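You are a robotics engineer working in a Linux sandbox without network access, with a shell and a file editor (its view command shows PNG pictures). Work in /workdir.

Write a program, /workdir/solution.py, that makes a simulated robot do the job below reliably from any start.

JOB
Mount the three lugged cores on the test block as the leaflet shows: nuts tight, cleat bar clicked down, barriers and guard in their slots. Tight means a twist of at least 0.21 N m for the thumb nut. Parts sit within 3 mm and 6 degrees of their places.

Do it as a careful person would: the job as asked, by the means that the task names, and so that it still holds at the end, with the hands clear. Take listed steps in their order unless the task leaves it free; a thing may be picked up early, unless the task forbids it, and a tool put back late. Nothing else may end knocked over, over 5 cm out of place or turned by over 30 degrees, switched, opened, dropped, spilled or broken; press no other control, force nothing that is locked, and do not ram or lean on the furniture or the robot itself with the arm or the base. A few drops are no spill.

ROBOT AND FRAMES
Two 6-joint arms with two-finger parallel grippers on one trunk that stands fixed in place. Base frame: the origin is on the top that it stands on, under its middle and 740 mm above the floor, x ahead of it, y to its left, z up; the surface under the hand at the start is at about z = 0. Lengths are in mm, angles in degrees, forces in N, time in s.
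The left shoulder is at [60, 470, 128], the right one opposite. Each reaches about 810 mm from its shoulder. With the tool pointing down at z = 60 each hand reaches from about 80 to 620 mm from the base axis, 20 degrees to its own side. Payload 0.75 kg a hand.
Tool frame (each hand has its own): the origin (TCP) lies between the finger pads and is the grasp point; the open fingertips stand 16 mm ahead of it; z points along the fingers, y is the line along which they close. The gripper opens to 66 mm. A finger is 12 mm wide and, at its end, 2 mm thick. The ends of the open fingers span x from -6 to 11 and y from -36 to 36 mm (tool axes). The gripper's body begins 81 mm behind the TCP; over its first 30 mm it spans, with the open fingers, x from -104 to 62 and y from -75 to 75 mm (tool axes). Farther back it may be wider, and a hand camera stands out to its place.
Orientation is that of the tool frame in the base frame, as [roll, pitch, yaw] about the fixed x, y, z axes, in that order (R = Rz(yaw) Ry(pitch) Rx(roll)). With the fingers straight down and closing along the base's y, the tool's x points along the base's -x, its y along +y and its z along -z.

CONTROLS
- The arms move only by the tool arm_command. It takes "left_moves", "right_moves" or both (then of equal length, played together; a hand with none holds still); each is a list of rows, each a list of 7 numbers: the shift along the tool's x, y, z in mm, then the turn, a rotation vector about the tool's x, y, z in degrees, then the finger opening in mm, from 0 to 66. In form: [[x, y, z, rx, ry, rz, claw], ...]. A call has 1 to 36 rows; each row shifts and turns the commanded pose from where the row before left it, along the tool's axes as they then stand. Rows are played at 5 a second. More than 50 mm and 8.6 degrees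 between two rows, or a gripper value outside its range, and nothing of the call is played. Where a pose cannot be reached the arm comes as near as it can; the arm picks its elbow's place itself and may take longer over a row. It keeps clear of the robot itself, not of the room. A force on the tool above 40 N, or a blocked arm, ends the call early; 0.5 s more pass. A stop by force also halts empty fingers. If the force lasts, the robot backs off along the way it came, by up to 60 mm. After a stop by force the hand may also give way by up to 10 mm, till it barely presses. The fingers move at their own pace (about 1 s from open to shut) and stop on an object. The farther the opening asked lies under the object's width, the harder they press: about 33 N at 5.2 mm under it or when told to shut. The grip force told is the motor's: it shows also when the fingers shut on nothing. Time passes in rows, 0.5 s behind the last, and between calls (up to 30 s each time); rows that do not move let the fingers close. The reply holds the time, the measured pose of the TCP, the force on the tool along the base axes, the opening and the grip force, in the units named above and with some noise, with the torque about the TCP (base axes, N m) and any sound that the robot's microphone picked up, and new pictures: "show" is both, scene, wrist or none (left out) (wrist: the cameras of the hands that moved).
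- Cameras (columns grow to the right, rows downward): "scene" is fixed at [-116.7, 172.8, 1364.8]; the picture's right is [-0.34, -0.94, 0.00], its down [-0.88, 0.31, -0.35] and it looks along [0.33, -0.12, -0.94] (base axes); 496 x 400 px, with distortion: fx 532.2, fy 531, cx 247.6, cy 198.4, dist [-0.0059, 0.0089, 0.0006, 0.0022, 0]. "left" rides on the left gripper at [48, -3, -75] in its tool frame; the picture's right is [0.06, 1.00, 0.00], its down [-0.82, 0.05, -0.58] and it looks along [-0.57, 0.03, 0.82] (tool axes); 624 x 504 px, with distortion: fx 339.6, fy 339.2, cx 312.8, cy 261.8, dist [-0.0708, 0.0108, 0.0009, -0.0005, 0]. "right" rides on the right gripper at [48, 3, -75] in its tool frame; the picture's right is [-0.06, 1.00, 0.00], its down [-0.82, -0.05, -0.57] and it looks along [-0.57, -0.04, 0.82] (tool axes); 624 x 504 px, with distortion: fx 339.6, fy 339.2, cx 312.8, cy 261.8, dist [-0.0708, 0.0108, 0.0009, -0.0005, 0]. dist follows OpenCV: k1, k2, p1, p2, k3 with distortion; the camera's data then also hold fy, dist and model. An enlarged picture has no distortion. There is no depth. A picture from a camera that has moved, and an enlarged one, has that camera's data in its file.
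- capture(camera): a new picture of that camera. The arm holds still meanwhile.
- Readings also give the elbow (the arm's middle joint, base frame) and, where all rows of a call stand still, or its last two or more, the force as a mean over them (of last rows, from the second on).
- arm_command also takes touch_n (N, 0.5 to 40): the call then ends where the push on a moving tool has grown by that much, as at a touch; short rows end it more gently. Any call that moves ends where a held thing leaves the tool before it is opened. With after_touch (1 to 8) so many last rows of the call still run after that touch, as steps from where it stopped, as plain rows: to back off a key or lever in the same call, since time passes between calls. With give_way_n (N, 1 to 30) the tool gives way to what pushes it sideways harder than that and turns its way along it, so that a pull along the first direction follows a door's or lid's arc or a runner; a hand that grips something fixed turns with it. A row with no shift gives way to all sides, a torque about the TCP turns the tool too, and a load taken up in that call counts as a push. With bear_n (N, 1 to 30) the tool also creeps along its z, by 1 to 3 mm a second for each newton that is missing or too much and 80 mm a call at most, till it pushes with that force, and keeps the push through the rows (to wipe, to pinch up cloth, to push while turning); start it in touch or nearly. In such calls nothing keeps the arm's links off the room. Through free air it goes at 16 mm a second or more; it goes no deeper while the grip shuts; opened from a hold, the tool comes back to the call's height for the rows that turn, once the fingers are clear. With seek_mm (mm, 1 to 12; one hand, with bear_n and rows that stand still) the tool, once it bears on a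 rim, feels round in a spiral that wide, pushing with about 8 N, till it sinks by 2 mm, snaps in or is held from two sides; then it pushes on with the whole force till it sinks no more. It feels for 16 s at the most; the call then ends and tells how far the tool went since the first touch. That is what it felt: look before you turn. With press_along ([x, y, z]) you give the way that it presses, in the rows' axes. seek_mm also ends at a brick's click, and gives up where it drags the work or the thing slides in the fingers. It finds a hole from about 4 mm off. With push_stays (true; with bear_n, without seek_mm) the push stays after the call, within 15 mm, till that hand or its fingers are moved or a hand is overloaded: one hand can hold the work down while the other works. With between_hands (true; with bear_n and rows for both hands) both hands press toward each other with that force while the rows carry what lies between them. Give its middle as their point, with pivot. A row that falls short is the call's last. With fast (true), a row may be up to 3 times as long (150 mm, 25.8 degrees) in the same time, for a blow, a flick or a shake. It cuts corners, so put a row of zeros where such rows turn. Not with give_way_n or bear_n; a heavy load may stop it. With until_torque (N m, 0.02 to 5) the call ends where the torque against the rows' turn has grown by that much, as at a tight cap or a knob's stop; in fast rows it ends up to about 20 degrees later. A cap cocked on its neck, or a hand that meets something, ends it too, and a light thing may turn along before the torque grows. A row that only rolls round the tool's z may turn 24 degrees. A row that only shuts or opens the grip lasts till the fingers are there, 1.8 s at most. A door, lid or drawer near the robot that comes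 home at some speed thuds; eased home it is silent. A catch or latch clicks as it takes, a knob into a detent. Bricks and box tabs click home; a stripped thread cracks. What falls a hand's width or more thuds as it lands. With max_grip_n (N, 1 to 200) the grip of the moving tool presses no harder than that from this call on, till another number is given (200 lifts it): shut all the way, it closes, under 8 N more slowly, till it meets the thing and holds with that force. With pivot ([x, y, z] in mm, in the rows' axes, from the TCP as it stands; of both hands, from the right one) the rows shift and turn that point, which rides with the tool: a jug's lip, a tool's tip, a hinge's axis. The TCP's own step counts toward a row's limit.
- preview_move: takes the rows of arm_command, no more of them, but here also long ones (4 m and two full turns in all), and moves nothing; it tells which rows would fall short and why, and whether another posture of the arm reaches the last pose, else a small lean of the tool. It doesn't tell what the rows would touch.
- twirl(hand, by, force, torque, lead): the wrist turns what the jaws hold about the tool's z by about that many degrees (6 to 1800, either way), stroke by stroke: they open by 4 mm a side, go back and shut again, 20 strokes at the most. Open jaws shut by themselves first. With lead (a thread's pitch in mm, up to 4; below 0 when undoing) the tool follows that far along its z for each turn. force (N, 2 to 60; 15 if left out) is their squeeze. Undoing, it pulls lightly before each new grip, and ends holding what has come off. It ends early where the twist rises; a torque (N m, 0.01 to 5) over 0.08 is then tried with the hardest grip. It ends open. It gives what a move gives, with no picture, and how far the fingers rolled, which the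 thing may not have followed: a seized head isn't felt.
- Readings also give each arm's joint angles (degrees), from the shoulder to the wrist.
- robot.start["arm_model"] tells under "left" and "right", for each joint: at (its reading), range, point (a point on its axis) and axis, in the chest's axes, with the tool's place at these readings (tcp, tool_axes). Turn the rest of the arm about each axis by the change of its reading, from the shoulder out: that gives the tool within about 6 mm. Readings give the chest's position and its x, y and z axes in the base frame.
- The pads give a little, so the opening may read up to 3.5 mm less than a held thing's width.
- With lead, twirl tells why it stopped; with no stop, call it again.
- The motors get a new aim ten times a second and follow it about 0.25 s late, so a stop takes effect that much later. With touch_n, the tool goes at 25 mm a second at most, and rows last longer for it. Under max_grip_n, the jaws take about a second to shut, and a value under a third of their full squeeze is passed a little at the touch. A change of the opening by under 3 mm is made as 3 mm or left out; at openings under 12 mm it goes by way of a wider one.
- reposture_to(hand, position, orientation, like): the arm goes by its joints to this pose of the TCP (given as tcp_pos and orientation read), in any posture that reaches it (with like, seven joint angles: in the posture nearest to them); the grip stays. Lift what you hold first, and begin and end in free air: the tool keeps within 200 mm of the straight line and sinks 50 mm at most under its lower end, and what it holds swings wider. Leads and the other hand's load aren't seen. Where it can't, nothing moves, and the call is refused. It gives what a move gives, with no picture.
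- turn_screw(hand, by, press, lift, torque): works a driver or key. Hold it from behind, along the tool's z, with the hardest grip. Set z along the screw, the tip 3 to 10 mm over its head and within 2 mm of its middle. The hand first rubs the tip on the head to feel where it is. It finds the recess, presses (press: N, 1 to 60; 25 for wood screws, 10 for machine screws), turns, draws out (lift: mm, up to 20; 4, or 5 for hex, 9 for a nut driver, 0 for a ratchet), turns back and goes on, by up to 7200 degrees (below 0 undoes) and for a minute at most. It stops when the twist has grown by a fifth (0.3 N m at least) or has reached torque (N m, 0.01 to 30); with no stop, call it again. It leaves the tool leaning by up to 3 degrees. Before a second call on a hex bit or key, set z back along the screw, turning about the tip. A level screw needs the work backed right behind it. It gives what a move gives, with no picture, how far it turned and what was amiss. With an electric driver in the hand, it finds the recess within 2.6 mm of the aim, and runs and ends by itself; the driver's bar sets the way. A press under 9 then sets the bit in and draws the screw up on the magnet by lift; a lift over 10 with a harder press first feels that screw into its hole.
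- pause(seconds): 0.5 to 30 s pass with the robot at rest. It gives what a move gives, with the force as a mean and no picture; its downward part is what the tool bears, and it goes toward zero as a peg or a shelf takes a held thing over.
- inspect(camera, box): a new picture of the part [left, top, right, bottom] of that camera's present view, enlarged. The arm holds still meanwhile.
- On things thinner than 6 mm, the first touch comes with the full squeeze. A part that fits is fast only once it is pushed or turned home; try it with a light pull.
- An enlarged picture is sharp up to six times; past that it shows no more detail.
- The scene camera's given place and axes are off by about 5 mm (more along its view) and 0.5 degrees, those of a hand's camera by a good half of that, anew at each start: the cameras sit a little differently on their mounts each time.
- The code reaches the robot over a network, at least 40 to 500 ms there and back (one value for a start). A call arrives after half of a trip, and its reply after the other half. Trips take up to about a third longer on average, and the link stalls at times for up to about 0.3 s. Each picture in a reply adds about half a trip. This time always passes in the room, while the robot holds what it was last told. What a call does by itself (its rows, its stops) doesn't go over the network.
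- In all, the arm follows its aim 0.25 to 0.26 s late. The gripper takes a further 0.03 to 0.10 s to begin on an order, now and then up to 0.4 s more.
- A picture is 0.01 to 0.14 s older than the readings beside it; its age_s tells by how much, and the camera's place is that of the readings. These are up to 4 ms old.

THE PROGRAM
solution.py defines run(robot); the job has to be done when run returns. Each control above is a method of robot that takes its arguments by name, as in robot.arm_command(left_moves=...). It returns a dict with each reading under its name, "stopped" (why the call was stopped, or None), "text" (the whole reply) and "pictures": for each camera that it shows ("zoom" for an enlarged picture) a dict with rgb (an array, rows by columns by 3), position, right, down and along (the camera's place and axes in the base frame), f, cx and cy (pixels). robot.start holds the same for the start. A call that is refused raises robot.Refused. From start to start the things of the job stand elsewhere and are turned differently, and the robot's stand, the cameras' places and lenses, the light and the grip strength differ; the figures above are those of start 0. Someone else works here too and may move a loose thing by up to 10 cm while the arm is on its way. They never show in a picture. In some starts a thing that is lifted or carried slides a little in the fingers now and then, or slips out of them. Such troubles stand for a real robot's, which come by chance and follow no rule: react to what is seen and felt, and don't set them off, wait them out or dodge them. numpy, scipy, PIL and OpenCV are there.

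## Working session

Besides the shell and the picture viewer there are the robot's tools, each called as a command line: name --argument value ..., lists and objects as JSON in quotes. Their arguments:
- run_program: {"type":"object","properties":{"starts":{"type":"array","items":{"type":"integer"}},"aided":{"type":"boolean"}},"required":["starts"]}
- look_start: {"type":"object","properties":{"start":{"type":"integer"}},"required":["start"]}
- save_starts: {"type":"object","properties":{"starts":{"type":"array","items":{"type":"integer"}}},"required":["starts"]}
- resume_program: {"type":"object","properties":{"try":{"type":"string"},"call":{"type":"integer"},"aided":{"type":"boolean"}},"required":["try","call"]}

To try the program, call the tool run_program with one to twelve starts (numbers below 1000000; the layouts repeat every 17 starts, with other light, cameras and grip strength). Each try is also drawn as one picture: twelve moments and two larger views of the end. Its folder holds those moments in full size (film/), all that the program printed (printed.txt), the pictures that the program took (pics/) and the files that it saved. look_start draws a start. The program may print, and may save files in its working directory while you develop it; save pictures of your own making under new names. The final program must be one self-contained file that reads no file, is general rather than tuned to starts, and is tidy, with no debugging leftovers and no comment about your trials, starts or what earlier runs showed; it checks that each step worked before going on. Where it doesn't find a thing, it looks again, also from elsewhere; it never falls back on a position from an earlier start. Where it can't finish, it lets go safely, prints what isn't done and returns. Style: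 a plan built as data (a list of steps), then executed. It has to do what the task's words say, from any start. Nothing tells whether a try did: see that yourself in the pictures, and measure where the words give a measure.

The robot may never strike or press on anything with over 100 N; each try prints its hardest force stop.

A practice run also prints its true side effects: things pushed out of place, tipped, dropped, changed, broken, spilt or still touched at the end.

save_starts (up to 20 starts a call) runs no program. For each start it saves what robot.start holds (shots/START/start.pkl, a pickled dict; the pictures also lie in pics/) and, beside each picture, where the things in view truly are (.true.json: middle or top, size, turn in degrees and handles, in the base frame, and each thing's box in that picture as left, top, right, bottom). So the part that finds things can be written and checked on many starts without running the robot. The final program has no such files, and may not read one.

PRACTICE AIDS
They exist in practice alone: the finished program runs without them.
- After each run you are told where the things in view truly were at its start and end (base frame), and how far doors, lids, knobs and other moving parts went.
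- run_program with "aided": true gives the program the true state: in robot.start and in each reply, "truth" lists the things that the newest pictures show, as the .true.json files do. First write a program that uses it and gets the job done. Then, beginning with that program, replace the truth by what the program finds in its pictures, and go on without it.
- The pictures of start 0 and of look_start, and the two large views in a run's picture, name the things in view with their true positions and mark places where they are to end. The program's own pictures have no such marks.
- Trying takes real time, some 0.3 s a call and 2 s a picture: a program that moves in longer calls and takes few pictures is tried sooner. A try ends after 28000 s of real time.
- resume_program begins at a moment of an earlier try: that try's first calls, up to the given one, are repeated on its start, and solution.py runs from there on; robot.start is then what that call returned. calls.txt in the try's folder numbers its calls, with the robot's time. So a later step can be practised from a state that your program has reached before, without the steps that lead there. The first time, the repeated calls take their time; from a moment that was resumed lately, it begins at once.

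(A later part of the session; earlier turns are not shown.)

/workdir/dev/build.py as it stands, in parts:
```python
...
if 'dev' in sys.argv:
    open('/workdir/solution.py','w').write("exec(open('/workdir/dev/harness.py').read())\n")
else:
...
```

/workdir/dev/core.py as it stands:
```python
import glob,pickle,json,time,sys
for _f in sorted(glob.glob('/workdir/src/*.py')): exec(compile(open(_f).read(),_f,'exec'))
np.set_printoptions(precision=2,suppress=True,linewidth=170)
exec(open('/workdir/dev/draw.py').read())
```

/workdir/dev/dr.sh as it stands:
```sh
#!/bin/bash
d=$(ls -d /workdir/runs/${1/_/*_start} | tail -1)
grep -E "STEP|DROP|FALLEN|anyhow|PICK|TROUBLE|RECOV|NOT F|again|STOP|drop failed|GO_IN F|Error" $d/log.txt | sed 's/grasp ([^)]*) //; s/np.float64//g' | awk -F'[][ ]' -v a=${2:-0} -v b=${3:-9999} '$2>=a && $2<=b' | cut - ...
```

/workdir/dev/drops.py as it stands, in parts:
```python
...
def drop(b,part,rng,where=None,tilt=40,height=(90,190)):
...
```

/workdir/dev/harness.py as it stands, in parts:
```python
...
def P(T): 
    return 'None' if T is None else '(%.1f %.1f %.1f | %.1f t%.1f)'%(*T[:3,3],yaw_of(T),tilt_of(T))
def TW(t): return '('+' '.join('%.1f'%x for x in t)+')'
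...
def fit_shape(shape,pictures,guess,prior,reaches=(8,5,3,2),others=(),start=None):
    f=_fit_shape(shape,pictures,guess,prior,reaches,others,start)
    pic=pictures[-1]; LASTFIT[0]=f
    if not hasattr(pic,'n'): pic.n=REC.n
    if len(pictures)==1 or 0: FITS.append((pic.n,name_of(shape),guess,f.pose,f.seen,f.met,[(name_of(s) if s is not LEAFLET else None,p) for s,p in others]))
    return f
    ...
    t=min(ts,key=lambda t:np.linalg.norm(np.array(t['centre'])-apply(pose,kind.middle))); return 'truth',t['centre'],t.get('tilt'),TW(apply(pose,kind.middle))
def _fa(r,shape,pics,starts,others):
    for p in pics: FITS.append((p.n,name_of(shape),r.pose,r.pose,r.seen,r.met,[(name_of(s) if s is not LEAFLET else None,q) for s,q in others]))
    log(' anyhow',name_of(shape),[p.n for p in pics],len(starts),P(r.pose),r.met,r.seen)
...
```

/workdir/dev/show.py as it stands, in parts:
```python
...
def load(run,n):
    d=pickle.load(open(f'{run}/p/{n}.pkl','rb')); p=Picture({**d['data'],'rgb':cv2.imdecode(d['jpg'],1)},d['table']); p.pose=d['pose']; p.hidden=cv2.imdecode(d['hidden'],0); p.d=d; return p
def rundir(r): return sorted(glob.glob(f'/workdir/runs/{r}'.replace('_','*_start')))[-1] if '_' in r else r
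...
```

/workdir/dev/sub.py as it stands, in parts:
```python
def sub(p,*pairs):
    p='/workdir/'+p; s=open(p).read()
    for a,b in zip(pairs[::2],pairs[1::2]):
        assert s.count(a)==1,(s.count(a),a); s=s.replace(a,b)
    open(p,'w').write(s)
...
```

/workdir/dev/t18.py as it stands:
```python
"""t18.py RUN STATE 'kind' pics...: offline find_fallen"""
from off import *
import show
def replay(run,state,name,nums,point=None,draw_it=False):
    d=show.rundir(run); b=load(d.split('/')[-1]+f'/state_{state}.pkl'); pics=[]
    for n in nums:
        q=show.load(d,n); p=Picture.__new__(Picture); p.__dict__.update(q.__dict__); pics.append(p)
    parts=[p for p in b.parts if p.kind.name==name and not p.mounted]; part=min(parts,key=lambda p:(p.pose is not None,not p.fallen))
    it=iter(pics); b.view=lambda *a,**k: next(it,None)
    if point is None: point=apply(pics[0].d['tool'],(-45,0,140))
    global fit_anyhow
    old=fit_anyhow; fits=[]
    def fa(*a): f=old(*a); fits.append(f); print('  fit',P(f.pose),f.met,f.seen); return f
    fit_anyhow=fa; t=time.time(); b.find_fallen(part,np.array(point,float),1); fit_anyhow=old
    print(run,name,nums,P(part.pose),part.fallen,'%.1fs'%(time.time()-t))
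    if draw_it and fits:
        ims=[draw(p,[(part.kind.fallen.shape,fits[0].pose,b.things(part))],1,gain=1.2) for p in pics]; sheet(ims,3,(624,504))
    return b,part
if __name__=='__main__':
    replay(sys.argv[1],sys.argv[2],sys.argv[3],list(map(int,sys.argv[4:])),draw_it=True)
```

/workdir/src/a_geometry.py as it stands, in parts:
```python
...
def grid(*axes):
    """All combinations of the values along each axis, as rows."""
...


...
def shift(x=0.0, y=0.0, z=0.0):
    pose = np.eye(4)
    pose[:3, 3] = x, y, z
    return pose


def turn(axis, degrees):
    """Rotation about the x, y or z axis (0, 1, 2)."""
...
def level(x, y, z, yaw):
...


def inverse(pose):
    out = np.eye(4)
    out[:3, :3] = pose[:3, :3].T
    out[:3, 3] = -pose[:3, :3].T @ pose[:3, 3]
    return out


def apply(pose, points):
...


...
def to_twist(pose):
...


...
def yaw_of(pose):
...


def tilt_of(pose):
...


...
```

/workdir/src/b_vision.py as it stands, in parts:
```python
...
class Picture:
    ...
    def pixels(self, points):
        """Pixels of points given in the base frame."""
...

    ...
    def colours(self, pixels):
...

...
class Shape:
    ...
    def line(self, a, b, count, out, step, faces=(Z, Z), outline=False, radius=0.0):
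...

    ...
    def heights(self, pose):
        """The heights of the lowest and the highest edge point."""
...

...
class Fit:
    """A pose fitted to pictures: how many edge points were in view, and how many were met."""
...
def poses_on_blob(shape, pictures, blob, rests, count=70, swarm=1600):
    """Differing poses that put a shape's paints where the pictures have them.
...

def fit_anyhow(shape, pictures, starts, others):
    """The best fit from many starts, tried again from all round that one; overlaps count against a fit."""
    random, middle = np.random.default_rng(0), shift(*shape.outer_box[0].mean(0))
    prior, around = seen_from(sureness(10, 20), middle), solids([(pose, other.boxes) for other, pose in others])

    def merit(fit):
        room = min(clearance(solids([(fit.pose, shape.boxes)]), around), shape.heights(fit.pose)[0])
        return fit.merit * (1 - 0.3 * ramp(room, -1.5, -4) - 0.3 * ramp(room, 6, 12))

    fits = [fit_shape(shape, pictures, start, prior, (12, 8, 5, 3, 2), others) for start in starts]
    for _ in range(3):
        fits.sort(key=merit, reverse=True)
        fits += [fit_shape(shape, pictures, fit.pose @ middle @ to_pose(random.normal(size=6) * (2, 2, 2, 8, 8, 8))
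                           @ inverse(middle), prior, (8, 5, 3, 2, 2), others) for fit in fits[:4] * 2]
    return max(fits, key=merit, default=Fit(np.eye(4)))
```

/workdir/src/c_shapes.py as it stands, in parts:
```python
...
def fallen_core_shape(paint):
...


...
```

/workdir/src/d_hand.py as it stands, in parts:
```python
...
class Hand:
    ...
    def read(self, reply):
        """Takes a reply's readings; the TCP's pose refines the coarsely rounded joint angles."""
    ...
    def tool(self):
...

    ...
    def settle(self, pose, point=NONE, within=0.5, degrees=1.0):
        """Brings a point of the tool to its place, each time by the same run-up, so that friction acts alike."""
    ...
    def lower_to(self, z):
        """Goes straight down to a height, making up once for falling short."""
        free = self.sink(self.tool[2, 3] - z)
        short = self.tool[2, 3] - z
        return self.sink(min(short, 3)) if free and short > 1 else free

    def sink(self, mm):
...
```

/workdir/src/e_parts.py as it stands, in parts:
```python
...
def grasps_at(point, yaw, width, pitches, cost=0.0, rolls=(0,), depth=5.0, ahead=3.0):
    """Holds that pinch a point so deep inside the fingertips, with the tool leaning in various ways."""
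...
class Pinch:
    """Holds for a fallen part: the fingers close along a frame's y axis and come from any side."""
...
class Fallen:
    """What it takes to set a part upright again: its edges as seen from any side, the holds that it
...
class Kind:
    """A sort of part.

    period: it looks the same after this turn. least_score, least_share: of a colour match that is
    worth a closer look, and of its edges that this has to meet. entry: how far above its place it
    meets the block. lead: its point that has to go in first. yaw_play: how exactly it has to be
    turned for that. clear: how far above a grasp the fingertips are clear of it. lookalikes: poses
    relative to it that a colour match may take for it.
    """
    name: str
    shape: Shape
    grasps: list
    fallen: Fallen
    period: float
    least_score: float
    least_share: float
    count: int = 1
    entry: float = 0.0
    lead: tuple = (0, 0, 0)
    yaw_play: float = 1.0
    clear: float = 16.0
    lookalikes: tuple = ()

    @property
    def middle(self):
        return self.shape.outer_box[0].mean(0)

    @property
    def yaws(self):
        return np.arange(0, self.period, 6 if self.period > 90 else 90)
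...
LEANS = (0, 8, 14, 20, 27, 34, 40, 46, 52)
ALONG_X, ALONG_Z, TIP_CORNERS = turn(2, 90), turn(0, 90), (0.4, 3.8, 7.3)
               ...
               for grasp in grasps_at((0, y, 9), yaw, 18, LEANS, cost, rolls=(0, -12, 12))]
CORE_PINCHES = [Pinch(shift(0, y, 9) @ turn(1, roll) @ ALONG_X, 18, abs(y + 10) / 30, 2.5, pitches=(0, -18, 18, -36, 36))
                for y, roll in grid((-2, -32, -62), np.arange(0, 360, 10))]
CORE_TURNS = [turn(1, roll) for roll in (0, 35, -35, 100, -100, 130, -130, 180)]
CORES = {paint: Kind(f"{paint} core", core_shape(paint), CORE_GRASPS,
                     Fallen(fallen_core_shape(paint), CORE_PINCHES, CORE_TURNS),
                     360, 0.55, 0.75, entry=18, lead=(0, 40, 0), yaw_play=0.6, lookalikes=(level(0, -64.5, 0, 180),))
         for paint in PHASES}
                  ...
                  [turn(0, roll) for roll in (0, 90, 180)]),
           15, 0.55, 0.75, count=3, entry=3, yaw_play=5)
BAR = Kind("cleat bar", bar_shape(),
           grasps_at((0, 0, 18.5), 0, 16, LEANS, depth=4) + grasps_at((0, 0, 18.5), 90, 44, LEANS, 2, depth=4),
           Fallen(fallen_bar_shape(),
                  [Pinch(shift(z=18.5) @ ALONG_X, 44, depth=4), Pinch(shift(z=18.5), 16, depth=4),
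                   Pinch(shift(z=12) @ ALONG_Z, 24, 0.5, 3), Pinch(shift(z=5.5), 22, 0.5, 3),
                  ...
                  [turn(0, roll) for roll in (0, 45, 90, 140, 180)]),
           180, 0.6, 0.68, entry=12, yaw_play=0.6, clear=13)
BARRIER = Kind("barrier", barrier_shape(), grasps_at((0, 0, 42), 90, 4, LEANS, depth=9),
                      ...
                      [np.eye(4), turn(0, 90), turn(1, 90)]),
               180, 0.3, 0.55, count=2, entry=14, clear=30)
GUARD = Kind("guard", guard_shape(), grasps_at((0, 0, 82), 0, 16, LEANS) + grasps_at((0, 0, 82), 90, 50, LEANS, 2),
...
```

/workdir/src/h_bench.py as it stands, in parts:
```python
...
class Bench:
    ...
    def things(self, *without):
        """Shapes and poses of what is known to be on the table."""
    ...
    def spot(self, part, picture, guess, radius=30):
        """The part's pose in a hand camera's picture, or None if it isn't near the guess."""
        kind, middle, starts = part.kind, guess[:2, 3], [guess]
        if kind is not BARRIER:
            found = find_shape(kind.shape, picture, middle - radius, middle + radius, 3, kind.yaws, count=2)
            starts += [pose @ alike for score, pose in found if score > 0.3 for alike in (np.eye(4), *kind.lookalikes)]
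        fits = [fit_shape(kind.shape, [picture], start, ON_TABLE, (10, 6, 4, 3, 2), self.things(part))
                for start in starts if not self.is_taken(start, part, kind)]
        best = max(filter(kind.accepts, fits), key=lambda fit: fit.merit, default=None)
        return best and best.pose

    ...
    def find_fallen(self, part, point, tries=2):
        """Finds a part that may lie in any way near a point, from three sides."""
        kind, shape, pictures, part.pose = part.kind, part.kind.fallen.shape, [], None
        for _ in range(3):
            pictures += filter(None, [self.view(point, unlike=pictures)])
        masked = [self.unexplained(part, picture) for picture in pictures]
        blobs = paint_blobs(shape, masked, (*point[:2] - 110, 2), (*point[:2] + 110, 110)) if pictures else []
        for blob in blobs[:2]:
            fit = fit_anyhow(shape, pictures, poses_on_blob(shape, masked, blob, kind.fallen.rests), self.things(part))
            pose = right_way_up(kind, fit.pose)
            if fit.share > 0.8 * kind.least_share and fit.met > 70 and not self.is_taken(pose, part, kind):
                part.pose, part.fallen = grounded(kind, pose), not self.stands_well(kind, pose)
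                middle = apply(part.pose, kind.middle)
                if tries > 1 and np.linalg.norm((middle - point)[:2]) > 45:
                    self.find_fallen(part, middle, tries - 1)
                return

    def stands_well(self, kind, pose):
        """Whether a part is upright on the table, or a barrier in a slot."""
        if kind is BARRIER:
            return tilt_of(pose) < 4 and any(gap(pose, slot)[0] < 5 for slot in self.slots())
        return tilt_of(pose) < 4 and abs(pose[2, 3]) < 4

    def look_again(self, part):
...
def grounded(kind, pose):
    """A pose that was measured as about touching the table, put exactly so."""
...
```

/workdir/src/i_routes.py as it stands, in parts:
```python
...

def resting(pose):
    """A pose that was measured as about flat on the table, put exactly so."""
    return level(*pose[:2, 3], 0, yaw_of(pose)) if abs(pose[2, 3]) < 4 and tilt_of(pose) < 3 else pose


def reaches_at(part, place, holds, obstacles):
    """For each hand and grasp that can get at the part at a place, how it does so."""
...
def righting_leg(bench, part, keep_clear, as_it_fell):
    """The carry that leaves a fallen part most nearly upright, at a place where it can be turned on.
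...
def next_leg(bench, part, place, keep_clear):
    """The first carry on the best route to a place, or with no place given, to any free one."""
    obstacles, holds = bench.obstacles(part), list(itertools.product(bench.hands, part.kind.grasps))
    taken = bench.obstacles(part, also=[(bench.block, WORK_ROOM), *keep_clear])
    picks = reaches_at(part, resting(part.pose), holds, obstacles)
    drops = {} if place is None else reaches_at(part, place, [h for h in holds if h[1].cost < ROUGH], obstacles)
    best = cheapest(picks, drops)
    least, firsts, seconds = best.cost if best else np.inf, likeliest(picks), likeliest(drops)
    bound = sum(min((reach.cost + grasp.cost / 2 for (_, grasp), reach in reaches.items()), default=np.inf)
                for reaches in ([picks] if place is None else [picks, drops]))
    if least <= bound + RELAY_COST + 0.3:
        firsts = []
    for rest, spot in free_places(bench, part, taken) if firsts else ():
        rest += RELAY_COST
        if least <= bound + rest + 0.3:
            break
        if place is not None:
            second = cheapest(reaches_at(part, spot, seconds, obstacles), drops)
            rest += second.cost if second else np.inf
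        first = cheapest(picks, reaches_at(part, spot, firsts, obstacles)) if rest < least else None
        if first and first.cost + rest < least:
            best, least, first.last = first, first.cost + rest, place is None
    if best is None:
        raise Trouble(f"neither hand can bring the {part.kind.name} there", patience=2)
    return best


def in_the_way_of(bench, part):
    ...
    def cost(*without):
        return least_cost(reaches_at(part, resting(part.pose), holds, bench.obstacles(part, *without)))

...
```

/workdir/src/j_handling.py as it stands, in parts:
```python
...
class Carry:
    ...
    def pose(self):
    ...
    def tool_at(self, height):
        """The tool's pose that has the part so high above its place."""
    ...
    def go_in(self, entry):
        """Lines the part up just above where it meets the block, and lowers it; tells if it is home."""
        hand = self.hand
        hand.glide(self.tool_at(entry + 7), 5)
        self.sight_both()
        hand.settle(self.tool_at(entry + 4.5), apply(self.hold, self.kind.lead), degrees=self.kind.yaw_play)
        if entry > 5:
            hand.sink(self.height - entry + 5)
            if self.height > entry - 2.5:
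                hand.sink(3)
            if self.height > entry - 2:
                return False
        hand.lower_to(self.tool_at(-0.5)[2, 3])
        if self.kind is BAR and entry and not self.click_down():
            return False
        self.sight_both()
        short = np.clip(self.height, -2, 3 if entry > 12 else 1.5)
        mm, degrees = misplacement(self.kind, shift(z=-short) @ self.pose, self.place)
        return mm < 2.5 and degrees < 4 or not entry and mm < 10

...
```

```bash
cd /workdir; W=165 N=100 dev/dr.sh 040_14 | sed 's/(.truth., //; s/ cost / c /; s/open [0-9.]* [0-9.]* //'; echo; W=165 dev/dr.sh 040_15 | sed 's/(.truth., //; s/ cost / c /; s/open [0-9.]* [0-9.]* //'
```

```text
[30 91] STEP red core on its stud
[83 215] PICK red core left c 0.0 0.0 (244.4 407.7 0.0 | -83.5 t0.0) -> (311.6 226.4 32.0 | -89.6 t0.0) 
[97 240] DROP red core (264.0 383.9 65.5 | -84.0 t0.5)
[98 241] TROUBLE in move : the red core slipped out of the fingers
[99 244] STEP red core on its stud
[108 266]  anyhow red core* [103, 105, 108] 70 (247.3 410.3 -1.2 | -82.5 t1.1) 254 344
[108 266] FALLEN red core (215.9 403.8 16.0) -> (247.3 410.3 0.5 | -82.5 t1.1) False [244.0, 409.0, 9.0], 0, '(247.4 410.5 8.0)')
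[108 266] PICK red core left c 0.2 0.2 (247.3 410.3 0.0 | -82.5 t0.0) -> (311.6 226.4 32.0 | -89.6 t0.0) 
[119 293]   arm_command left [245.7, 412.0, 40.8]  7 STOP stopped in row 7 (left hand): the held thing left the tool; the commanded pose is now the measured one stop
[119 293] TROUBLE in pick_up : the red core slipped out of the fingers
[121 298] STEP red core on its stud
[130 319]  anyhow red core* [125, 127, 130] 70 (247.5 412.0 -1.6 | -82.4 t1.0) 252 342
[130 319] FALLEN red core (211.9 404.1 16.0) -> (247.5 412.0 0.5 | -82.4 t1.0) False [244.0, 410.0, 9.0], 0, '(247.5 412.2 8.0)')
[130 319] PICK red core left c 0.2 0.2 (247.5 412.0 0.0 | -82.4 t0.0) -> (311.6 226.4 32.0 | -89.6 t0.0) 
[159 373] STEP yellow core on its stud
[161 377] PICK yellow core left c 0.7 0.7 (127.3 138.6 0.0 | -12.8 t0.0) -> (312.2 151.4 32.0 | -89.6 t0.0) 
[177 406] DROP yellow core (312.5 152.8 75.0 | -89.7 t0.5)
[179 410] TROUBLE in bring : the yellow core slipped out of the fingers
[179 410] STEP yellow core on its stud
[188 434]  anyhow yellow core* [183, 185, 188] 70 (252.7 148.7 46.0 | 87.3 t38.8) 191 302
[188 434] FALLEN yellow core (297.5 149.5 16.0) -> (252.7 148.7 46.0 | 87.3 t38.8) True [312.0, 145.0, 39.0], 155, '(254.5 153.1 51.8)')
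[188 434] PICK yellow core left c 1.5 5.0 (252.7 148.7 46.0 | 87.3 t38.8) -> (130.0 80.0 -0.2 | 180.0 t0.0) RELAY
[224 508]  anyhow yellow core* [220, 222, 224] 70 (139.6 145.3 14.4 | 0.9 t114.1) 211 241
[232 541]  anyhow yellow core* [226, 229, 232] 70 (140.4 144.7 11.9 | 0.6 t102.0) 283 352
[232 541] FALLEN yellow core (132.8 145.2 9.5) -> (140.4 144.7 11.3 | 0.6 t102.0) True [127.0, 145.0, 10.0], 103, '(133.1 144.6 9.7)')
[232 541] FALLEN yellow core (130.7 80.0 9.8) -> (140.4 144.7 11.3 | 0.6 t102.0) True [127.0, 145.0, 10.0], 103, '(133.1 144.6 9.7)')
[232 541] PICK yellow core left c 0.9 0.9 (140.4 144.7 11.3 | 0.6 t102.0) -> (296.4 443.7 13.0 | 30.0 t100.0) RELAY
[243 575]   arm_command left [131.2, 147.4, 77.0]  7 STOP stopped in row 7 (left hand): the held thing left the tool; the commanded pose is now the measured one stop
[243 575] TROUBLE in pick_up : the yellow core slipped out of the fingers
[245 580] STEP yellow core on its stud
[255 614]  anyhow yellow core* [249, 252, 255] 70 (158.7 144.4 12.0 | -13.7 t102.5) 249 299
[255 614] FALLEN yellow core (141.1 113.5 16.0) -> (158.7 144.4 11.2 | -13.7 t102.5) True [145.0, 146.0, 10.0], 103, '(151.6 146.1 9.6)')
[255 614] PICK yellow core left c 0.6 0.2 (158.7 144.4 11.2 | -13.7 t102.5) -> (296.4 443.7 13.0 | 30.0 t100.0) RELAY
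[285 679]  anyhow yellow core* [281, 283, 285] 70 (295.2 443.4 11.3 | 31.1 t103.3) 257 301
[285 679] FALLEN yellow core (290.4 440.2 11.9) -> (295.2 443.4 11.6 | 31.1 t103.3) True [284.0, 437.0, 10.0], 103, '(289.0 439.7 9.9)')
[285 679] PICK yellow core left c 2.8 3.2 (295.2 443.4 11.6 | 31.1 t103.3) -> (294.3 440.0 7.8 | 0.0 t35.0) RELAY
[318 749]  anyhow yellow core* [314, 316, 318] 70 (299.6 440.8 -0.1 | 1.3 t5.5) 264 344
[318 749] FALLEN yellow core (290.3 440.3 12.8) -> (299.6 440.8 1.4 | 1.3 t5.5) True [297.0, 439.0, 9.0], 0, '(300.3 440.9 8.9)')
[318 749] PICK yellow core left c 0.6 0.2 (299.6 440.8 1.4 | 1.3 t5.5) -> (290.0 440.0 -0.2 | 30.0 t0.0) RELAY
[350 811]  anyhow yellow core* [345, 347, 350] 70 (290.0 441.5 -0.8 | 30.4 t0.6) 315 348
[350 811] FALLEN yellow core (290.4 440.7 7.8) -> (290.0 441.5 0.1 | 30.4 t0.6) False [287.0, 439.0, 9.0], 0, '(290.0 441.4 7.6)')
[350 811] PICK yellow core left c 0.1 0.1 (290.0 441.5 0.0 | 30.4 t0.0) -> (312.2 151.4 32.0 | -89.6 t0.0) 
[379 868] STEP blue core on its stud
[381 873] PICK blue core left c 0.6 0.1 (488.4 534.5 0.0 | 77.4 t0.0) -> (312.7 76.4 32.0 | -89.6 t0.0) 
[395 901] DROP blue core (496.0 395.1 133.1 | 31.0 t0.6)
[396 902] TROUBLE in move : the blue core slipped out of the fingers
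[397 905] STEP blue core on its stud
[406 930]  anyhow blue core* [401, 403, 406] 70 (492.5 446.0 -1.0 | 46.5 t0.5) 320 334
[406 930] FALLEN blue core (510.2 419.1 16.0) -> (492.5 446.0 -0.0 | 46.5 t0.5) False [489.0, 443.0, 9.0], 0, '(492.6 446.1 7.5)')
[406 930] PICK blue core left c 0.7 0.5 (492.5 446.0 0.0 | 46.5 t0.0) -> (312.7 76.4 32.0 | -89.6 t0.0) 
[435 985] STEP thumb nut tight on the red core
[437 990] PICK thumb nut left c 0.9 0.9 (516.6 -29.2 0.0 | -47.0 t0.0) -> (374.6 226.9 43.0 | 0.4 t0.0) 
[455 1023]   arm_command left [509.2, -28.0, 145.2]  16 STOP stopped in row 5 (left hand): the held thing left the tool; the commanded pose is now the measured one s
[455 1023] DROP thumb nut (518.1 -30.5 126.2 | -46.9 t1.5)
[456 1025] TROUBLE in move : the thumb nut slipped out of the fingers
[457 1028] STEP thumb nut tight on the red core
[467 1058]  anyhow thumb nut* [461, 464, 467] 70 (509.9 -32.3 5.8 | 1.9 t52.7) 197 227
[467 1058] FALLEN thumb nut (502.1 -23.6 16.0) -> (509.9 -32.3 7.6 | 1.9 t52.7) True [500.0, -29.0, 12.0], 52, '(506.9 -26.7 12.4)')
[467 1058] PICK thumb nut left c 1.0 0.3 (509.9 -32.3 7.6 | 121.9 t52.7) -> (210.0 -80.0 0.0 | -120.0 t0.0) RELAY
[506 1161]  anyhow thumb nut* [500, 502, 506] 70 (210.6 -79.2 2.0 | -132.8 t2.5) 163 206
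[506 1161] FALLEN thumb nut (210.1 -80.7 10.9) -> (210.6 -79.2 0.4 | -132.8 t2.5) False [204.0, -80.0, 9.0], 0, '(210.9 -79.5 8.4)')
[506 1161] PICK thumb nut left c 0.5 0.4 (210.6 -79.2 0.0 | -117.8 t0.0) -> (374.6 226.9 43.0 | -14.6 t0.0) 
[594 1457]   arm_command left [371.8, 227.0, 59.7] {'until_torque': 0.14} 13 STOP stopped in row 6 (left hand): the torque grew by the amount asked; the commanded po
[601 1468] STEP thumb nut tight on the yellow core
[603 1472] PICK thumb nut right c 0.0 0.0 (340.5 -225.4 0.0 | 47.0 t0.0) -> (250.0 -40.0 0.0 | 60.0 t0.0) RELAY
[620 1513] DROP thumb nut (249.4 -39.4 6.6 | 60.5 t0.4)
[621 1514] TROUBLE in go_in : the thumb nut slipped out of the fingers
[622 1517] STEP thumb nut tight on the yellow core
[632 1552]  anyhow thumb nut* [626, 629, 632] 70 (250.1 -40.2 0.0 | 2.9 t1.9) 158 206
[632 1552] FALLEN thumb nut (247.5 -40.8 16.0) -> (250.1 -40.2 0.3 | 2.9 t1.9) False [243.0, -41.0, 9.0], 0, '(249.9 -40.4 8.3)')
[632 1552] PICK thumb nut left c 0.3 0.0 (250.1 -40.2 0.0 | -72.1 t0.0) -> (375.2 151.9 43.0 | -14.6 t0.0) 
[720 1860]   arm_command left [371.1, 152.1, 60.9] {'until_torque': 0.14} 13 STOP stopped in row 5 (left hand): the torque grew by the amount asked; the commanded po
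[737 1881] STEP thumb nut tight on the blue core
[739 1886] PICK thumb nut right c 0.7 1.2 (140.1 -173.9 0.0 | 44.0 t0.0) -> (375.7 76.9 43.0 | -164.6 t0.0) 
[754 1913] DROP thumb nut (141.0 -171.3 91.5 | 45.3 t1.8)
[755 1914] TROUBLE in move : the thumb nut slipped out of the fingers
[756 1917] STEP thumb nut tight on the blue core
[764 1938]  anyhow thumb nut* [760, 762, 764] 70 (169.0 -206.1 17.4 | -53.5 t178.4) 232 257
[764 1938] FALLEN thumb nut (165.3 -204.0 16.0) -> (169.0 -206.1 18.4 | -53.5 t178.4) True [161.0, -206.0, 9.0], 180, '(169.0 -205.9 10.4)')
[764 1938] PICK thumb nut right c 0.8 0.4 (169.0 -206.1 18.4 | 111.5 t178.4) -> (210.0 -208.9 14.4 | 90.0 t90.0) RELAY
[805 2025] TROUBLE in settle : the right arm can't get there
[818 2051] STEP thumb nut tight on the blue core
[820 2056] PICK thumb nut right c 0.8 0.4 (169.0 -206.1 18.2 | -71.0 t178.2) -> (210.0 -208.9 14.4 | -90.0 t90.0) RELAY
[862 2139]  anyhow thumb nut* [858, 860, 862] 70 (210.7 -208.0 14.1 | -178.5 t91.3) 206 225
[862 2139] FALLEN thumb nut (210.0 -200.4 17.4) -> (210.7 -208.0 14.8 | -178.5 t91.3) True [202.0, -200.0, 13.0], 90, '(210.9 -200.0 14.6)')
[862 2139] PICK thumb nut right c 0.9 0.2 (210.7 -208.0 14.8 | 91.5 t91.3) -> (210.0 -200.0 0.0 | 135.0 t0.0) RELAY
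[894 2213]  anyhow thumb nut* [890, 892, 894] 70 (210.0 -198.7 -0.2 | -111.5 t1.4) 192 207
[894 2213] FALLEN thumb nut (209.9 -200.2 8.0) -> (210.0 -198.7 0.2 | -111.5 t1.4) False [202.0, -200.0, 9.0], 0, '(210.0 -198.8 8.2)')
[894 2213] PICK thumb nut right c 0.8 1.2 (210.0 -198.7 0.0 | 68.5 t0.0) -> (375.7 76.9 43.0 | -164.6 t0.0) 
[980 2519]   arm_command left [371.0, 77.2, 59.9] {'until_torque': 0.14} 13 STOP stopped in row 11 (left hand): the torque grew by the amount asked; the commanded po
[995 2540] STEP cleat bar clicked down
[997 2545] PICK cleat bar right c 0.8 1.2 (565.1 -245.1 0.0 | 60.1 t0.0) -> (270.2 151.1 50.0 | 90.4 t0.0) 
[1006 2560] TROUBLE in pick_up : the fingers didn't close on the cleat bar
[1008 2564] STEP cleat bar clicked down
[1012 2574] PICK cleat bar right c 0.9 1.1 (564.1 -243.7 0.0 | 59.9 t0.0) -> (270.2 151.1 50.0 | 90.4 t0.0) 
[1021 2588] TROUBLE in pick_up : the fingers didn't close on the cleat bar
[1023 2592] STEP cleat bar clicked down
[1027 2601] PICK cleat bar right c 0.8 1.2 (563.5 -243.0 0.0 | -120.3 t0.0) -> (270.2 151.1 50.0 | -89.6 t0.0) 
[1040 2625] TROUBLE in pick_up : the fingers didn't close on the cleat bar
[1042 2629] STEP cleat bar clicked down

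[29 98] STEP red core on its stud
[56 164] PICK red core left c 0.2 0.1 (191.1 300.1 0.0 | 66.6 t0.0) -> (312.0 76.1 32.0 | -90.2 t0.0) 
[71 199] DROP red core (254.2 199.1 87.9 | 157.0 t0.5)
[72 201] TROUBLE in move : the red core slipped out of the fingers
[73 204] STEP red core on its stud
[82 229]  anyhow red core* [77, 79, 82] 70 (226.8 215.1 -0.2 | 133.9 t2.1) 273 290
[82 229] FALLEN red core (253.7 236.2 16.0) -> (226.8 215.1 0.1 | 133.9 t2.1) False [224.0, 214.0, 9.0], 0, '(227.0 214.9 7.6)')
[82 229] PICK red core left c 0.2 0.2 (226.8 215.1 0.0 | 133.9 t0.0) -> (312.0 76.1 32.0 | -90.2 t0.0) 
[112 287] STEP yellow core on its stud
[114 292] PICK yellow core left c 1.8 1.4 (492.2 53.8 0.0 | -27.0 t0.0) -> (311.7 1.1 32.0 | -90.2 t0.0) 
[128 321] DROP yellow core (492.1 55.9 46.1 | -27.4 t1.0)
[129 322] TROUBLE in pick_up : the yellow core slipped out of the fingers
[130 324] STEP yellow core on its stud
[140 356]  anyhow yellow core* [134, 137, 140] 70 (494.4 59.3 -3.0 | -22.8 t1.5) 261 344
[140 356] FALLEN yellow core (490.7 54.7 16.0) -> (494.4 59.3 1.8 | -22.8 t1.5) False [489.0, 58.0, 9.0], 0, '(494.3 59.2 9.3)')
[140 356] PICK yellow core left c 1.7 0.9 (494.4 59.3 0.0 | -22.8 t0.0) -> (311.7 1.1 32.0 | -90.2 t0.0) 
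[177 425] STEP blue core on its stud
[179 431] PICK blue core left c 0.5 2.6 (358.1 245.7 0.0 | 128.2 t0.0) -> (311.4 -73.9 32.0 | -90.2 t0.0) 
[192 468] DROP blue core (306.7 -63.0 114.4 | -90.4 t0.3)
[193 469] TROUBLE in move : the blue core slipped out of the fingers
[194 471] STEP blue core on its stud
[204 505]  anyhow blue core* [198, 201, 204] 70 (376.0 60.7 26.1 | -89.1 t63.6) 207 281
[204 505] FALLEN blue core (351.2 53.1 16.0) -> (376.0 60.7 26.1 | -89.1 t63.6) True [371.0, 52.0, 30.0], 66, '(375.4 54.0 29.4)')
[204 505] TROUBLE in bring : neither hand can get at the fallen blue core
[204 505] STEP blue core on its stud
[206 519] TROUBLE in bring : neither hand can get at the fallen blue core
```

```bash
cd /workdir; sed -n '/^\[99[5-9] /,/^\[1042 /p' runs/040_start14/log.txt | cut -c1-200 | head -40; cd dev; python3 show.py 040_15 198 201 204 040_14 183 185 188 n=3 z=0.85
```

```text
[995 2540]  CHECK thumb nut (0.1 0.1 1.7 1.4 0.6 -0.0) 63 66
[995 2540] STATE 6
[995 2540] STEP cleat bar clicked down
[997 2545] PICK cleat bar right grasp (-4.2 0.0 30.1 0.0 146.0 0.0) cost 0.8 1.2 open 38 38 (565.1 -245.1 0.0 | 60.1 t0.0) -> (270.2 151.1 50.0 | 90.4 t0.0) 
[999 2550]  part (0.9 0.2 -1.5 0.1 0.1 0.0) 89 93
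[1001 2552]  part (0.2 0.4 -0.2 0.1 0.1 -0.0) 86 96
[1004 2556]  settled 2 el 89 (0.1 -0.7 -1.1) (-0.3 0.5 0.4)
[1005 2558]  lowered -2.1 True F [3.4, -0.8, 3.7]
[1006 2560] TROUBLE in pick_up : the fingers didn't close on the cleat bar
[1008 2564] STEP cleat bar clicked down
[1012 2574] spot cleat bar (565.2 -243.8 -1.7 | 60.1 t0.1) -> (564.1 -243.7 -1.6 | 59.9 t0.1) [(175, 182), (174, 182), (106, 172)]
[1012 2574] PICK cleat bar right grasp (-5.4 0.0 29.6 0.0 140.0 0.0) cost 0.9 1.1 open 38 38 (564.1 -243.7 0.0 | 59.9 t0.0) -> (270.2 151.1 50.0 | 90.4 t0.0) 
[1014 2578]  part (0.3 0.1 -1.7 -0.0 0.3 0.0) 79 82
[1016 2580]  part (0.5 0.3 -0.1 0.2 0.1 0.0) 78 95
[1019 2584]  settled 2 el 93 (0.7 -0.0 0.2) (-0.1 0.1 0.4)
[1020 2586]  lowered -1.7 True F [3.0, 0.9, 4.5]
[1021 2588] TROUBLE in pick_up : the fingers didn't close on the cleat bar
[1023 2592] STEP cleat bar clicked down
[1027 2601] spot cleat bar (564.1 -242.8 -1.8 | 59.9 t0.2) -> (563.5 -243.0 -1.2 | 59.7 t0.1) [(173, 180), (173, 179), (102, 170)]
[1027 2601] PICK cleat bar right grasp (9.2 0.0 26.8 -0.0 -146.0 -0.0) cost 0.8 1.2 open 38 38 (563.5 -243.0 0.0 | -120.3 t0.0) -> (270.2 151.1 50.0 | -89.6 t0.0) 
[1029 2608]  part (-0.4 -0.0 -1.6 -0.1 -0.1 0.1) 146 146
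[1031 2610]  part (-0.0 -0.1 0.5 -0.1 -0.1 -0.0) 132 132
[1038 2621]  settled 6 el 90 (0.3 -0.2 0.2) (0.4 -0.4 0.7)
[1039 2623]  lowered -1.8 True F [1.8, 0.2, 4.3]
[1040 2625] TROUBLE in pick_up : the fingers didn't close on the cleat bar
[1042 2629] STEP cleat bar clicked down
```

View /workdir/v/a.png

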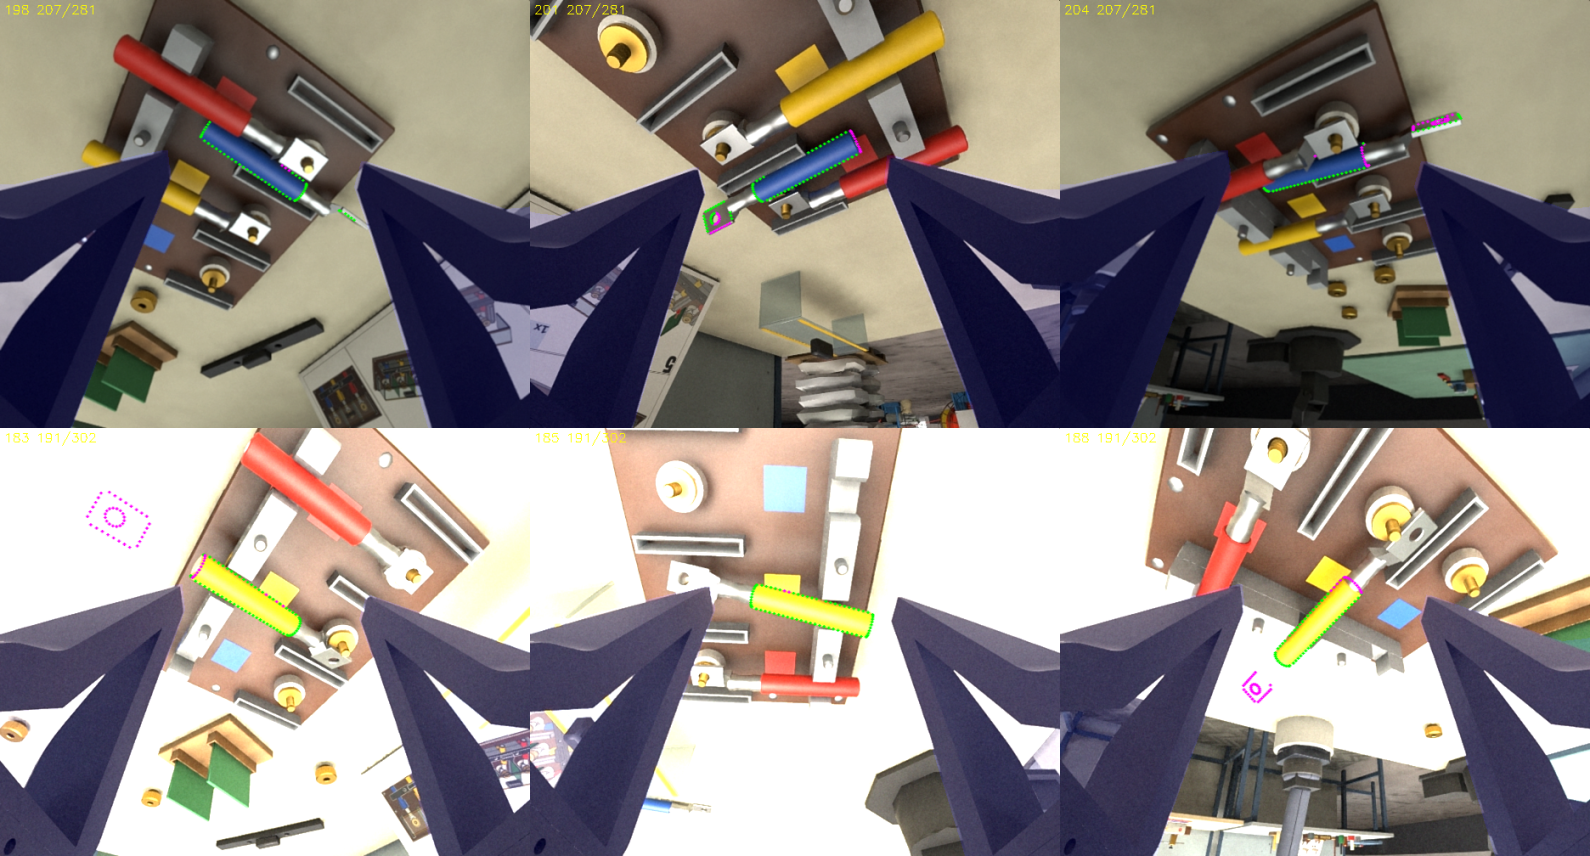

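```bash
cd /workdir; python3 - <<'E'
import pickle,glob
for run,rng in (('040_start14',(1004,1008)),('040_start14',(1019,1022)),('040_start14',(1038,1041))):
    st,C=pickle.load(open(f'runs/{run}/calls.pkl','rb'))
    for n,k,kw,r in C:
        if rng[0]<=n<=rng[1]: print(n,r['right_tcp_pos'],r['right_orientation'],r['right_grip_width'],r['right_gripper_force'],r['right_ft_force'])
E
grep -B8 "didn't close" runs/034_start11/log.txt | cut -c1-200 | head -12
```

```text
1004 [554.5, -250.0, 40.5] [174.8, 32.3, -124.9] 37.8 0.0 [5.0, 0.7, 2.3]
1005 [553.5, -250.0, 26.7] [175.0, 32.6, -124.8] 37.8 0.1 [3.4, -0.8, 3.7]
1006 [552.9, -249.4, 26.0] [174.8, 32.7, -124.8] 20.8 33.0 [-0.5, -0.4, 4.0]
1007 [552.7, -249.3, 25.8] [174.7, 32.7, -124.9] 37.8 0.0 [0.0, -0.5, 2.7]
1008 [551.8, -249.8, 78.7] [174.7, 32.3, -124.7] 37.8 0.1 [0.9, -0.6, -6.6]
1019 [553.8, -247.6, 42.1] [174.0, 39.3, -125.6] 37.8 0.0 [5.7, 0.7, 0.9]
1020 [553.2, -247.2, 27.5] [174.3, 39.5, -125.3] 37.8 0.1 [3.0, 0.9, 4.5]
1021 [552.8, -246.9, 27.0] [173.9, 39.7, -125.9] 20.8 33.2 [2.9, 0.0, 4.3]
1022 [552.8, -247.1, 26.8] [174.2, 39.7, -125.6] 37.8 0.1 [1.0, -0.1, 3.4]
1038 [550.7, -252.3, 39.0] [-174.5, -32.3, 54.4] 37.8 0.0 [6.7, 0.7, 2.7]
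1039 [551.1, -251.8, 24.3] [-174.8, -32.7, 54.6] 37.8 0.1 [1.8, 0.2, 4.3]
1040 [551.1, -251.2, 23.6] [-175.0, -33.1, 54.9] 20.8 32.7 [2.4, -0.4, 4.7]
1041 [550.5, -251.2, 23.2] [-174.9, -33.0, 55.0] 37.8 0.1 [3.4, -0.1, 3.8]
[574 1515]  CHECK thumb nut (0.1 0.1 0.1 0.6 -0.7 0.0) 66 66
[574 1515] STATE 6
[574 1515] STEP cleat bar clicked down
[576 1521] PICK cleat bar right grasp (-1.3 0.0 30.8 0.0 160.0 0.0) cost 0.4 0.8 open 38 38 (432.0 -353.5 -0.5 | -1.1 t0.1) -> (272.8 98.8 50.0 | 90.4 t0.0) 
[578 1525]  part (0.6 -0.8 -0.1 -0.5 0.1 -0.1) 107 107
[580 1527]  part (-0.1 0.2 0.5 -0.5 0.2 -0.1) 113 118
[583 1532]  settled 2 el 122 (0.1 -0.0 -0.8) (0.2 0.7 -0.5)
[584 1534]  lowered -1.9 True F [1.7, -0.1, 4.3]
[585 1535] TROUBLE in pick_up : the fingers didn't close on the cleat bar
[587 1540] STEP cleat bar clicked down
[591 1546] spot cleat bar (432.5 -354.1 -0.1 | -1.2 t0.5) -> (432.0 -354.6 -0.5 | -0.9 t0.1) [(185, 186), (185, 186), (125, 186)]
[591 1546] PICK cleat bar right grasp (-2.8 0.0 30.6 0.0 153.0 0.0) cost 0.6 0.7 open 38 38 (432.0 -354.6 -0.5 | -0.9 t0.1) -> (272.8 98.8 50.0 | 90.4 t0.0) 
```

```bash
cd /workdir; python3 - <<'E'
import pickle,glob
for run,rng in (('040_start14',(115,120)),('040_start14',(239,244))):
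    st,C=pickle.load(open(f'runs/{run}/calls.pkl','rb'))
    for n,k,kw,r in C:
        if rng[0]<=n<=rng[1]: print(n,r['time_s'],r['left_tcp_pos'],r['left_orientation'],r['left_grip_width'],r['left_gripper_force'],r['left_ft_force'],len(kw.get('left_moves',[])),[l for l in r['text'].split('\n') if 'heard' in l])
E
cd dev; cat > /tmp/t.py <<'E'
import sys; sys.path.insert(0,'/workdir/dev')
from show import *
run=rundir('040_15'); F=pickle.load(open(run+'/fits.pkl','rb'))
ims=[]
for n in (198,201):
    p=load(run,n); f=[f for f in F if f[0]==n and f[1]=='blue core*'][-1]
    T=dict(f[6])['yellow core'] if n==201 else dict(f[6])['red core']
    g=grid(np.arange(-20,20,.2),np.arange(-10,85,.2),[9]).reshape(200,-1,3)
    im=p.colours(p.pixels(apply(T,g))).clip(0,255).astype(np.uint8).copy()
    for y in range(0,80,10): cv2.line(im,((y+10)*5,0),((y+10)*5,8),(0,255,0))
    for x in (-7,7): cv2.line(im,(100,(x+20)*5),(280,(x+20)*5),(255,0,255))
    ims.append(im)
cv2.imwrite('/workdir/v/a.png',np.hstack(ims)[...,::-1])
E
python3 /tmp/t.py
```

```text
115 284.9 [245.4, 410.1, 35.8] [179.7, -8.9, -174.4] 40.0 0.0 [1.5, -2.7, 3.0] 5 []
116 286.5 [246.9, 410.2, 36.2] [179.8, -8.8, -174.5] 40.0 0.0 [0.7, -1.8, 3.5] 5 []
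117 288.6 [246.3, 411.0, 19.1] [179.6, -8.8, -174.6] 40.0 0.0 [1.6, -2.6, 4.5] 7 []
118 290.2 [246.1, 411.5, 18.9] [179.9, -8.9, -174.3] 17.0 33.3 [3.2, -1.6, 7.8] 3 []
119 292.9 [245.7, 412.0, 40.8] [179.8, -8.9, -174.7] 0.0 24.8 [-2.8, 1.2, 0.5] 7 []
120 294.8 [245.8, 412.1, 40.8] [179.8, -8.9, -174.7] 40.0 0.1 [-2.6, 1.2, 0.3] 3 []
239 567.1 [128.6, 147.6, 40.0] [-171.5, 18.2, 90.8] 40.0 0.0 [-0.8, -1.1, 4.7] 5 []
240 569.2 [128.7, 148.1, 23.7] [-171.5, 18.2, 90.8] 40.0 0.1 [-1.2, -2.8, 5.2] 7 []
241 570.8 [129.6, 148.0, 23.5] [-171.8, 18.3, 90.9] 18.2 32.7 [0.9, -2.2, 4.9] 3 []
242 572.9 [129.8, 148.3, 43.7] [-171.5, 17.9, 91.3] 18.2 32.9 [0.6, 0.2, -8.5] 7 []
243 575.1 [131.2, 147.4, 77.0] [-171.9, 18.1, 91.5] 0.0 25.8 [-0.1, 0.1, 1.6] 7 []
244 577.0 [131.3, 147.3, 77.0] [-171.9, 18.2, 91.5] 40.0 0.0 [1.1, -2.0, 0.7] 3 []
```

View /workdir/v/a.png

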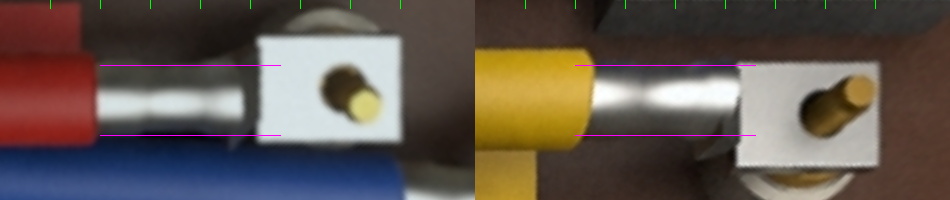

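```bash
cd /workdir; cat > /tmp/e5.py <<'E'
exec(open('/workdir/dev/sub.py').read())
sub('src/a_geometry.py','''def inverse(pose):''','''def about(point, pose):
    """The same turn, about another point than the origin."""
    return shift(*point) @ pose @ shift(*np.negative(point))


def inverse(pose):''')
sub('src/b_vision.py','def fit_anyhow(shape, pictures, starts, others):','def fit_anyhow(shape, pictures, starts, lookalikes, others):',
'''    for _ in range(3):
        fits.sort''','''    best = max(fits, key=merit, default=Fit(np.eye(4)))
    fits += [fit_shape(shape, pictures, best.pose @ alike, prior, (8, 5, 3, 2), others) for alike in lookalikes]
    for _ in range(3):
        fits.sort''','    return max(fits, key=merit, default=Fit(np.eye(4)))\n','    return max(fits, key=merit, default=best)\n')
sub('src/e_parts.py','''CORE_PINCHES = [Pinch(shift(0, y, 9) @ turn(1, roll) @ ALONG_X, 18, abs(y + 10) / 30, 2.5, pitches=(0, -18, 18, -36, 36))
                for y, roll in grid((-2, -32, -62), np.arange(0, 360, 10))]
''','''CORE_PINCHES = [Pinch(shift(0, y, 9) @ turn(1, roll) @ ALONG_X, 14 if y > 10 else 18, abs(y + 10) / 20, 2.5,
                      pitches=(0, -18, 18, -36, 36)) for y, roll in grid((-2, -32, -66, 31), np.arange(0, 360, 10))]
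LUG_PINCHES = [Pinch(shift(0, LUG_HOLE, 2) @ ALONG_X, 21, 5, 3), Pinch(shift(0, LUG_HOLE, 2) @ ALONG_Z, 4, 5, 3)]
CORE_LOOKALIKES = [about((0, -32.25, 9), turn(2, yaw) @ turn(1, roll)) for yaw, roll in grid((0, 180), range(0, 360, 30))]
''','Fallen(fallen_core_shape(paint), CORE_PINCHES, CORE_TURNS),','Fallen(fallen_core_shape(paint), CORE_PINCHES + LUG_PINCHES, CORE_TURNS),',
'lookalikes=(level(0, -64.5, 0, 180),))','lookalikes=CORE_LOOKALIKES)',
'count=3, entry=3, yaw_play=5)','count=3, entry=3, yaw_play=5, lookalikes=[about((0, 0, 12), turn(0, 180))])',
'''grasps_at((0, 0, 18.5), 0, 16, LEANS, depth=4) + grasps_at((0, 0, 18.5), 90, 44, LEANS, 2, depth=4),''',
'''grasps_at((0, 0, 20), 0, 16, LEANS, depth=4) + grasps_at((0, 0, 20), 90, 44, LEANS, 2, depth=4),''',
'''[Pinch(shift(z=18.5) @ ALONG_X, 44, depth=4), Pinch(shift(z=18.5), 16, depth=4),''','''[Pinch(shift(z=18.5) @ ALONG_X, 44, depth=4), Pinch(shift(z=20), 16, depth=4),''',
'''180, 0.6, 0.68, entry=12, yaw_play=0.6, clear=13)''','''180, 0.6, 0.68, entry=12, yaw_play=0.6, clear=13,
           lookalikes=[about((0, 0, 5.5), turn(0, roll)) for roll in range(45, 360, 45)])''',
'''count=2, entry=14, clear=30)''','''count=2, entry=14, clear=30, lookalikes=[about((0, 0, 30), turn(0, 90))])''',
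'''    lookalikes: tuple = ()''','''    lookalikes: list = field(default_factory=list)''',
'''    relative to it that a colour match may take for it.''','''    relative to it that a picture may be taken for.''')
sub('src/h_bench.py','''            starts += [pose @ alike for score, pose in found if score > 0.3 for alike in (np.eye(4), *kind.lookalikes)]''',
'''            alikes = [alike for alike in kind.lookalikes if tilt_of(alike) < 1] or [np.eye(4)]
            starts += [pose @ alike for score, pose in found if score > 0.3 for alike in alikes]''',
'''            fit = fit_anyhow(shape, pictures, poses_on_blob(shape, masked, blob, kind.fallen.rests), self.things(part))
''','''            starts = poses_on_blob(shape, masked, blob, kind.fallen.rests)
            fit = fit_anyhow(shape, pictures, starts, kind.lookalikes, self.things(part))
''','''                part.pose, part.fallen = grounded(kind, pose), not self.stands_well(kind, pose)
''','''                part.pose = grounded(kind, pose)
                part.fallen = not self.stands_well(kind, part.pose)
''','''        return tilt_of(pose) < 4 and abs(pose[2, 3]) < 4
''','''        return tilt_of(pose) < 15 and kind.shape.heights(pose)[1] < kind.shape.heights(np.eye(4))[1] + 3
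''')
sub('src/d_hand.py','''        """Goes straight down to a height, making up once for falling short."""
        free = self.sink(self.tool[2, 3] - z)
        short = self.tool[2, 3] - z
        return self.sink(min(short, 3)) if free and short > 1 else free
''','''        """Goes straight down to a height, stopping short at first so as not to overshoot."""
        free = self.sink(self.tool[2, 3] - z - 1.5)
        short = self.tool[2, 3] - z
        return self.sink(min(short, 4)) if free and short > 0.5 else free
''')
sub('src/j_handling.py','''        hand.settle(self.tool_at(entry + 4.5), apply(self.hold, self.kind.lead), degrees=self.kind.yaw_play)
''','''        if entry:
            hand.settle(self.tool_at(entry + 4.5), apply(self.hold, self.kind.lead), degrees=self.kind.yaw_play)
''')
sub('src/i_routes.py','''def resting(pose):
    """A pose that was measured as about flat on the table, put exactly so."""
    return level(*pose[:2, 3], 0, yaw_of(pose)) if abs(pose[2, 3]) < 4 and tilt_of(pose) < 3 else pose
''','''def resting(part):
    """The pose of a part; if it was measured as about flat on the table, put exactly so."""
    flat = abs(part.pose[2, 3]) < 4 and not part.fallen
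    return level(*part.pose[:2, 3], 0, yaw_of(part.pose)) if flat else part.pose
''','picks = reaches_at(part, resting(part.pose), holds, obstacles)','picks = reaches_at(part, resting(part), holds, obstacles)','reaches_at(part, resting(part.pose), holds, bench','reaches_at(part, resting(part), holds, bench')
sub('dev/harness.py','def _fa(r,shape,pics,starts,others):','def _fa(r,shape,pics,starts,alikes,others):')
E
python3 /tmp/e5.py; ls runs/040_start15/state* runs/040_start14/state*b*; cat > /tmp/t.py <<'E'
import sys; sys.path.insert(0,'/workdir/dev')
from t18 import *
b,p=replay('040_14','b188','yellow core',[183,185,188])
leg=righting_leg(b,p,(),True); print(leg.hand.side,leg.grasp.width,leg.pick.cost,leg.drop.cost,P(leg.drop.place))
b,p=replay('040_15','b204','blue core',[198,201,204])
t=time.time(); leg=righting_leg(b,p,(),True); print(leg.hand.side,leg.grasp.width,leg.pick.cost,leg.drop.cost,P(leg.drop.place),TW(to_twist(leg.grasp.pose)),time.time()-t)
E
OMP_NUM_THREADS=1 python3 /tmp/t.py
```

```text
runs/040_start14/state_b188.pkl
runs/040_start14/state_b255.pkl
runs/040_start14/state_b467.pkl
runs/040_start14/state_b764.pkl
runs/040_start14/state_b820.pkl
runs/040_start15/state_0.pkl
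runs/040_start15/state_1.pkl
runs/040_start15/state_2.pkl
runs/040_start15/state_b204.pkl
runs/040_start15/state_b206.pkl
040_14 yellow core [183, 185, 188] (319 143 48 | -40 t155) True 4.9s
left 18 0.8463403960190791 1.584547537243357 (285 437 17 | -150 t130)
040_15 blue core [198, 201, 204] (376 61 26 | -89 t63) True 5.5s
left 14 2.6244709471347054 3.34358236016619 (290 244 8 | -90 t35) (-12.7 34.0 13.6 -83.7 83.7 -58.6) 5.91388201713562
```

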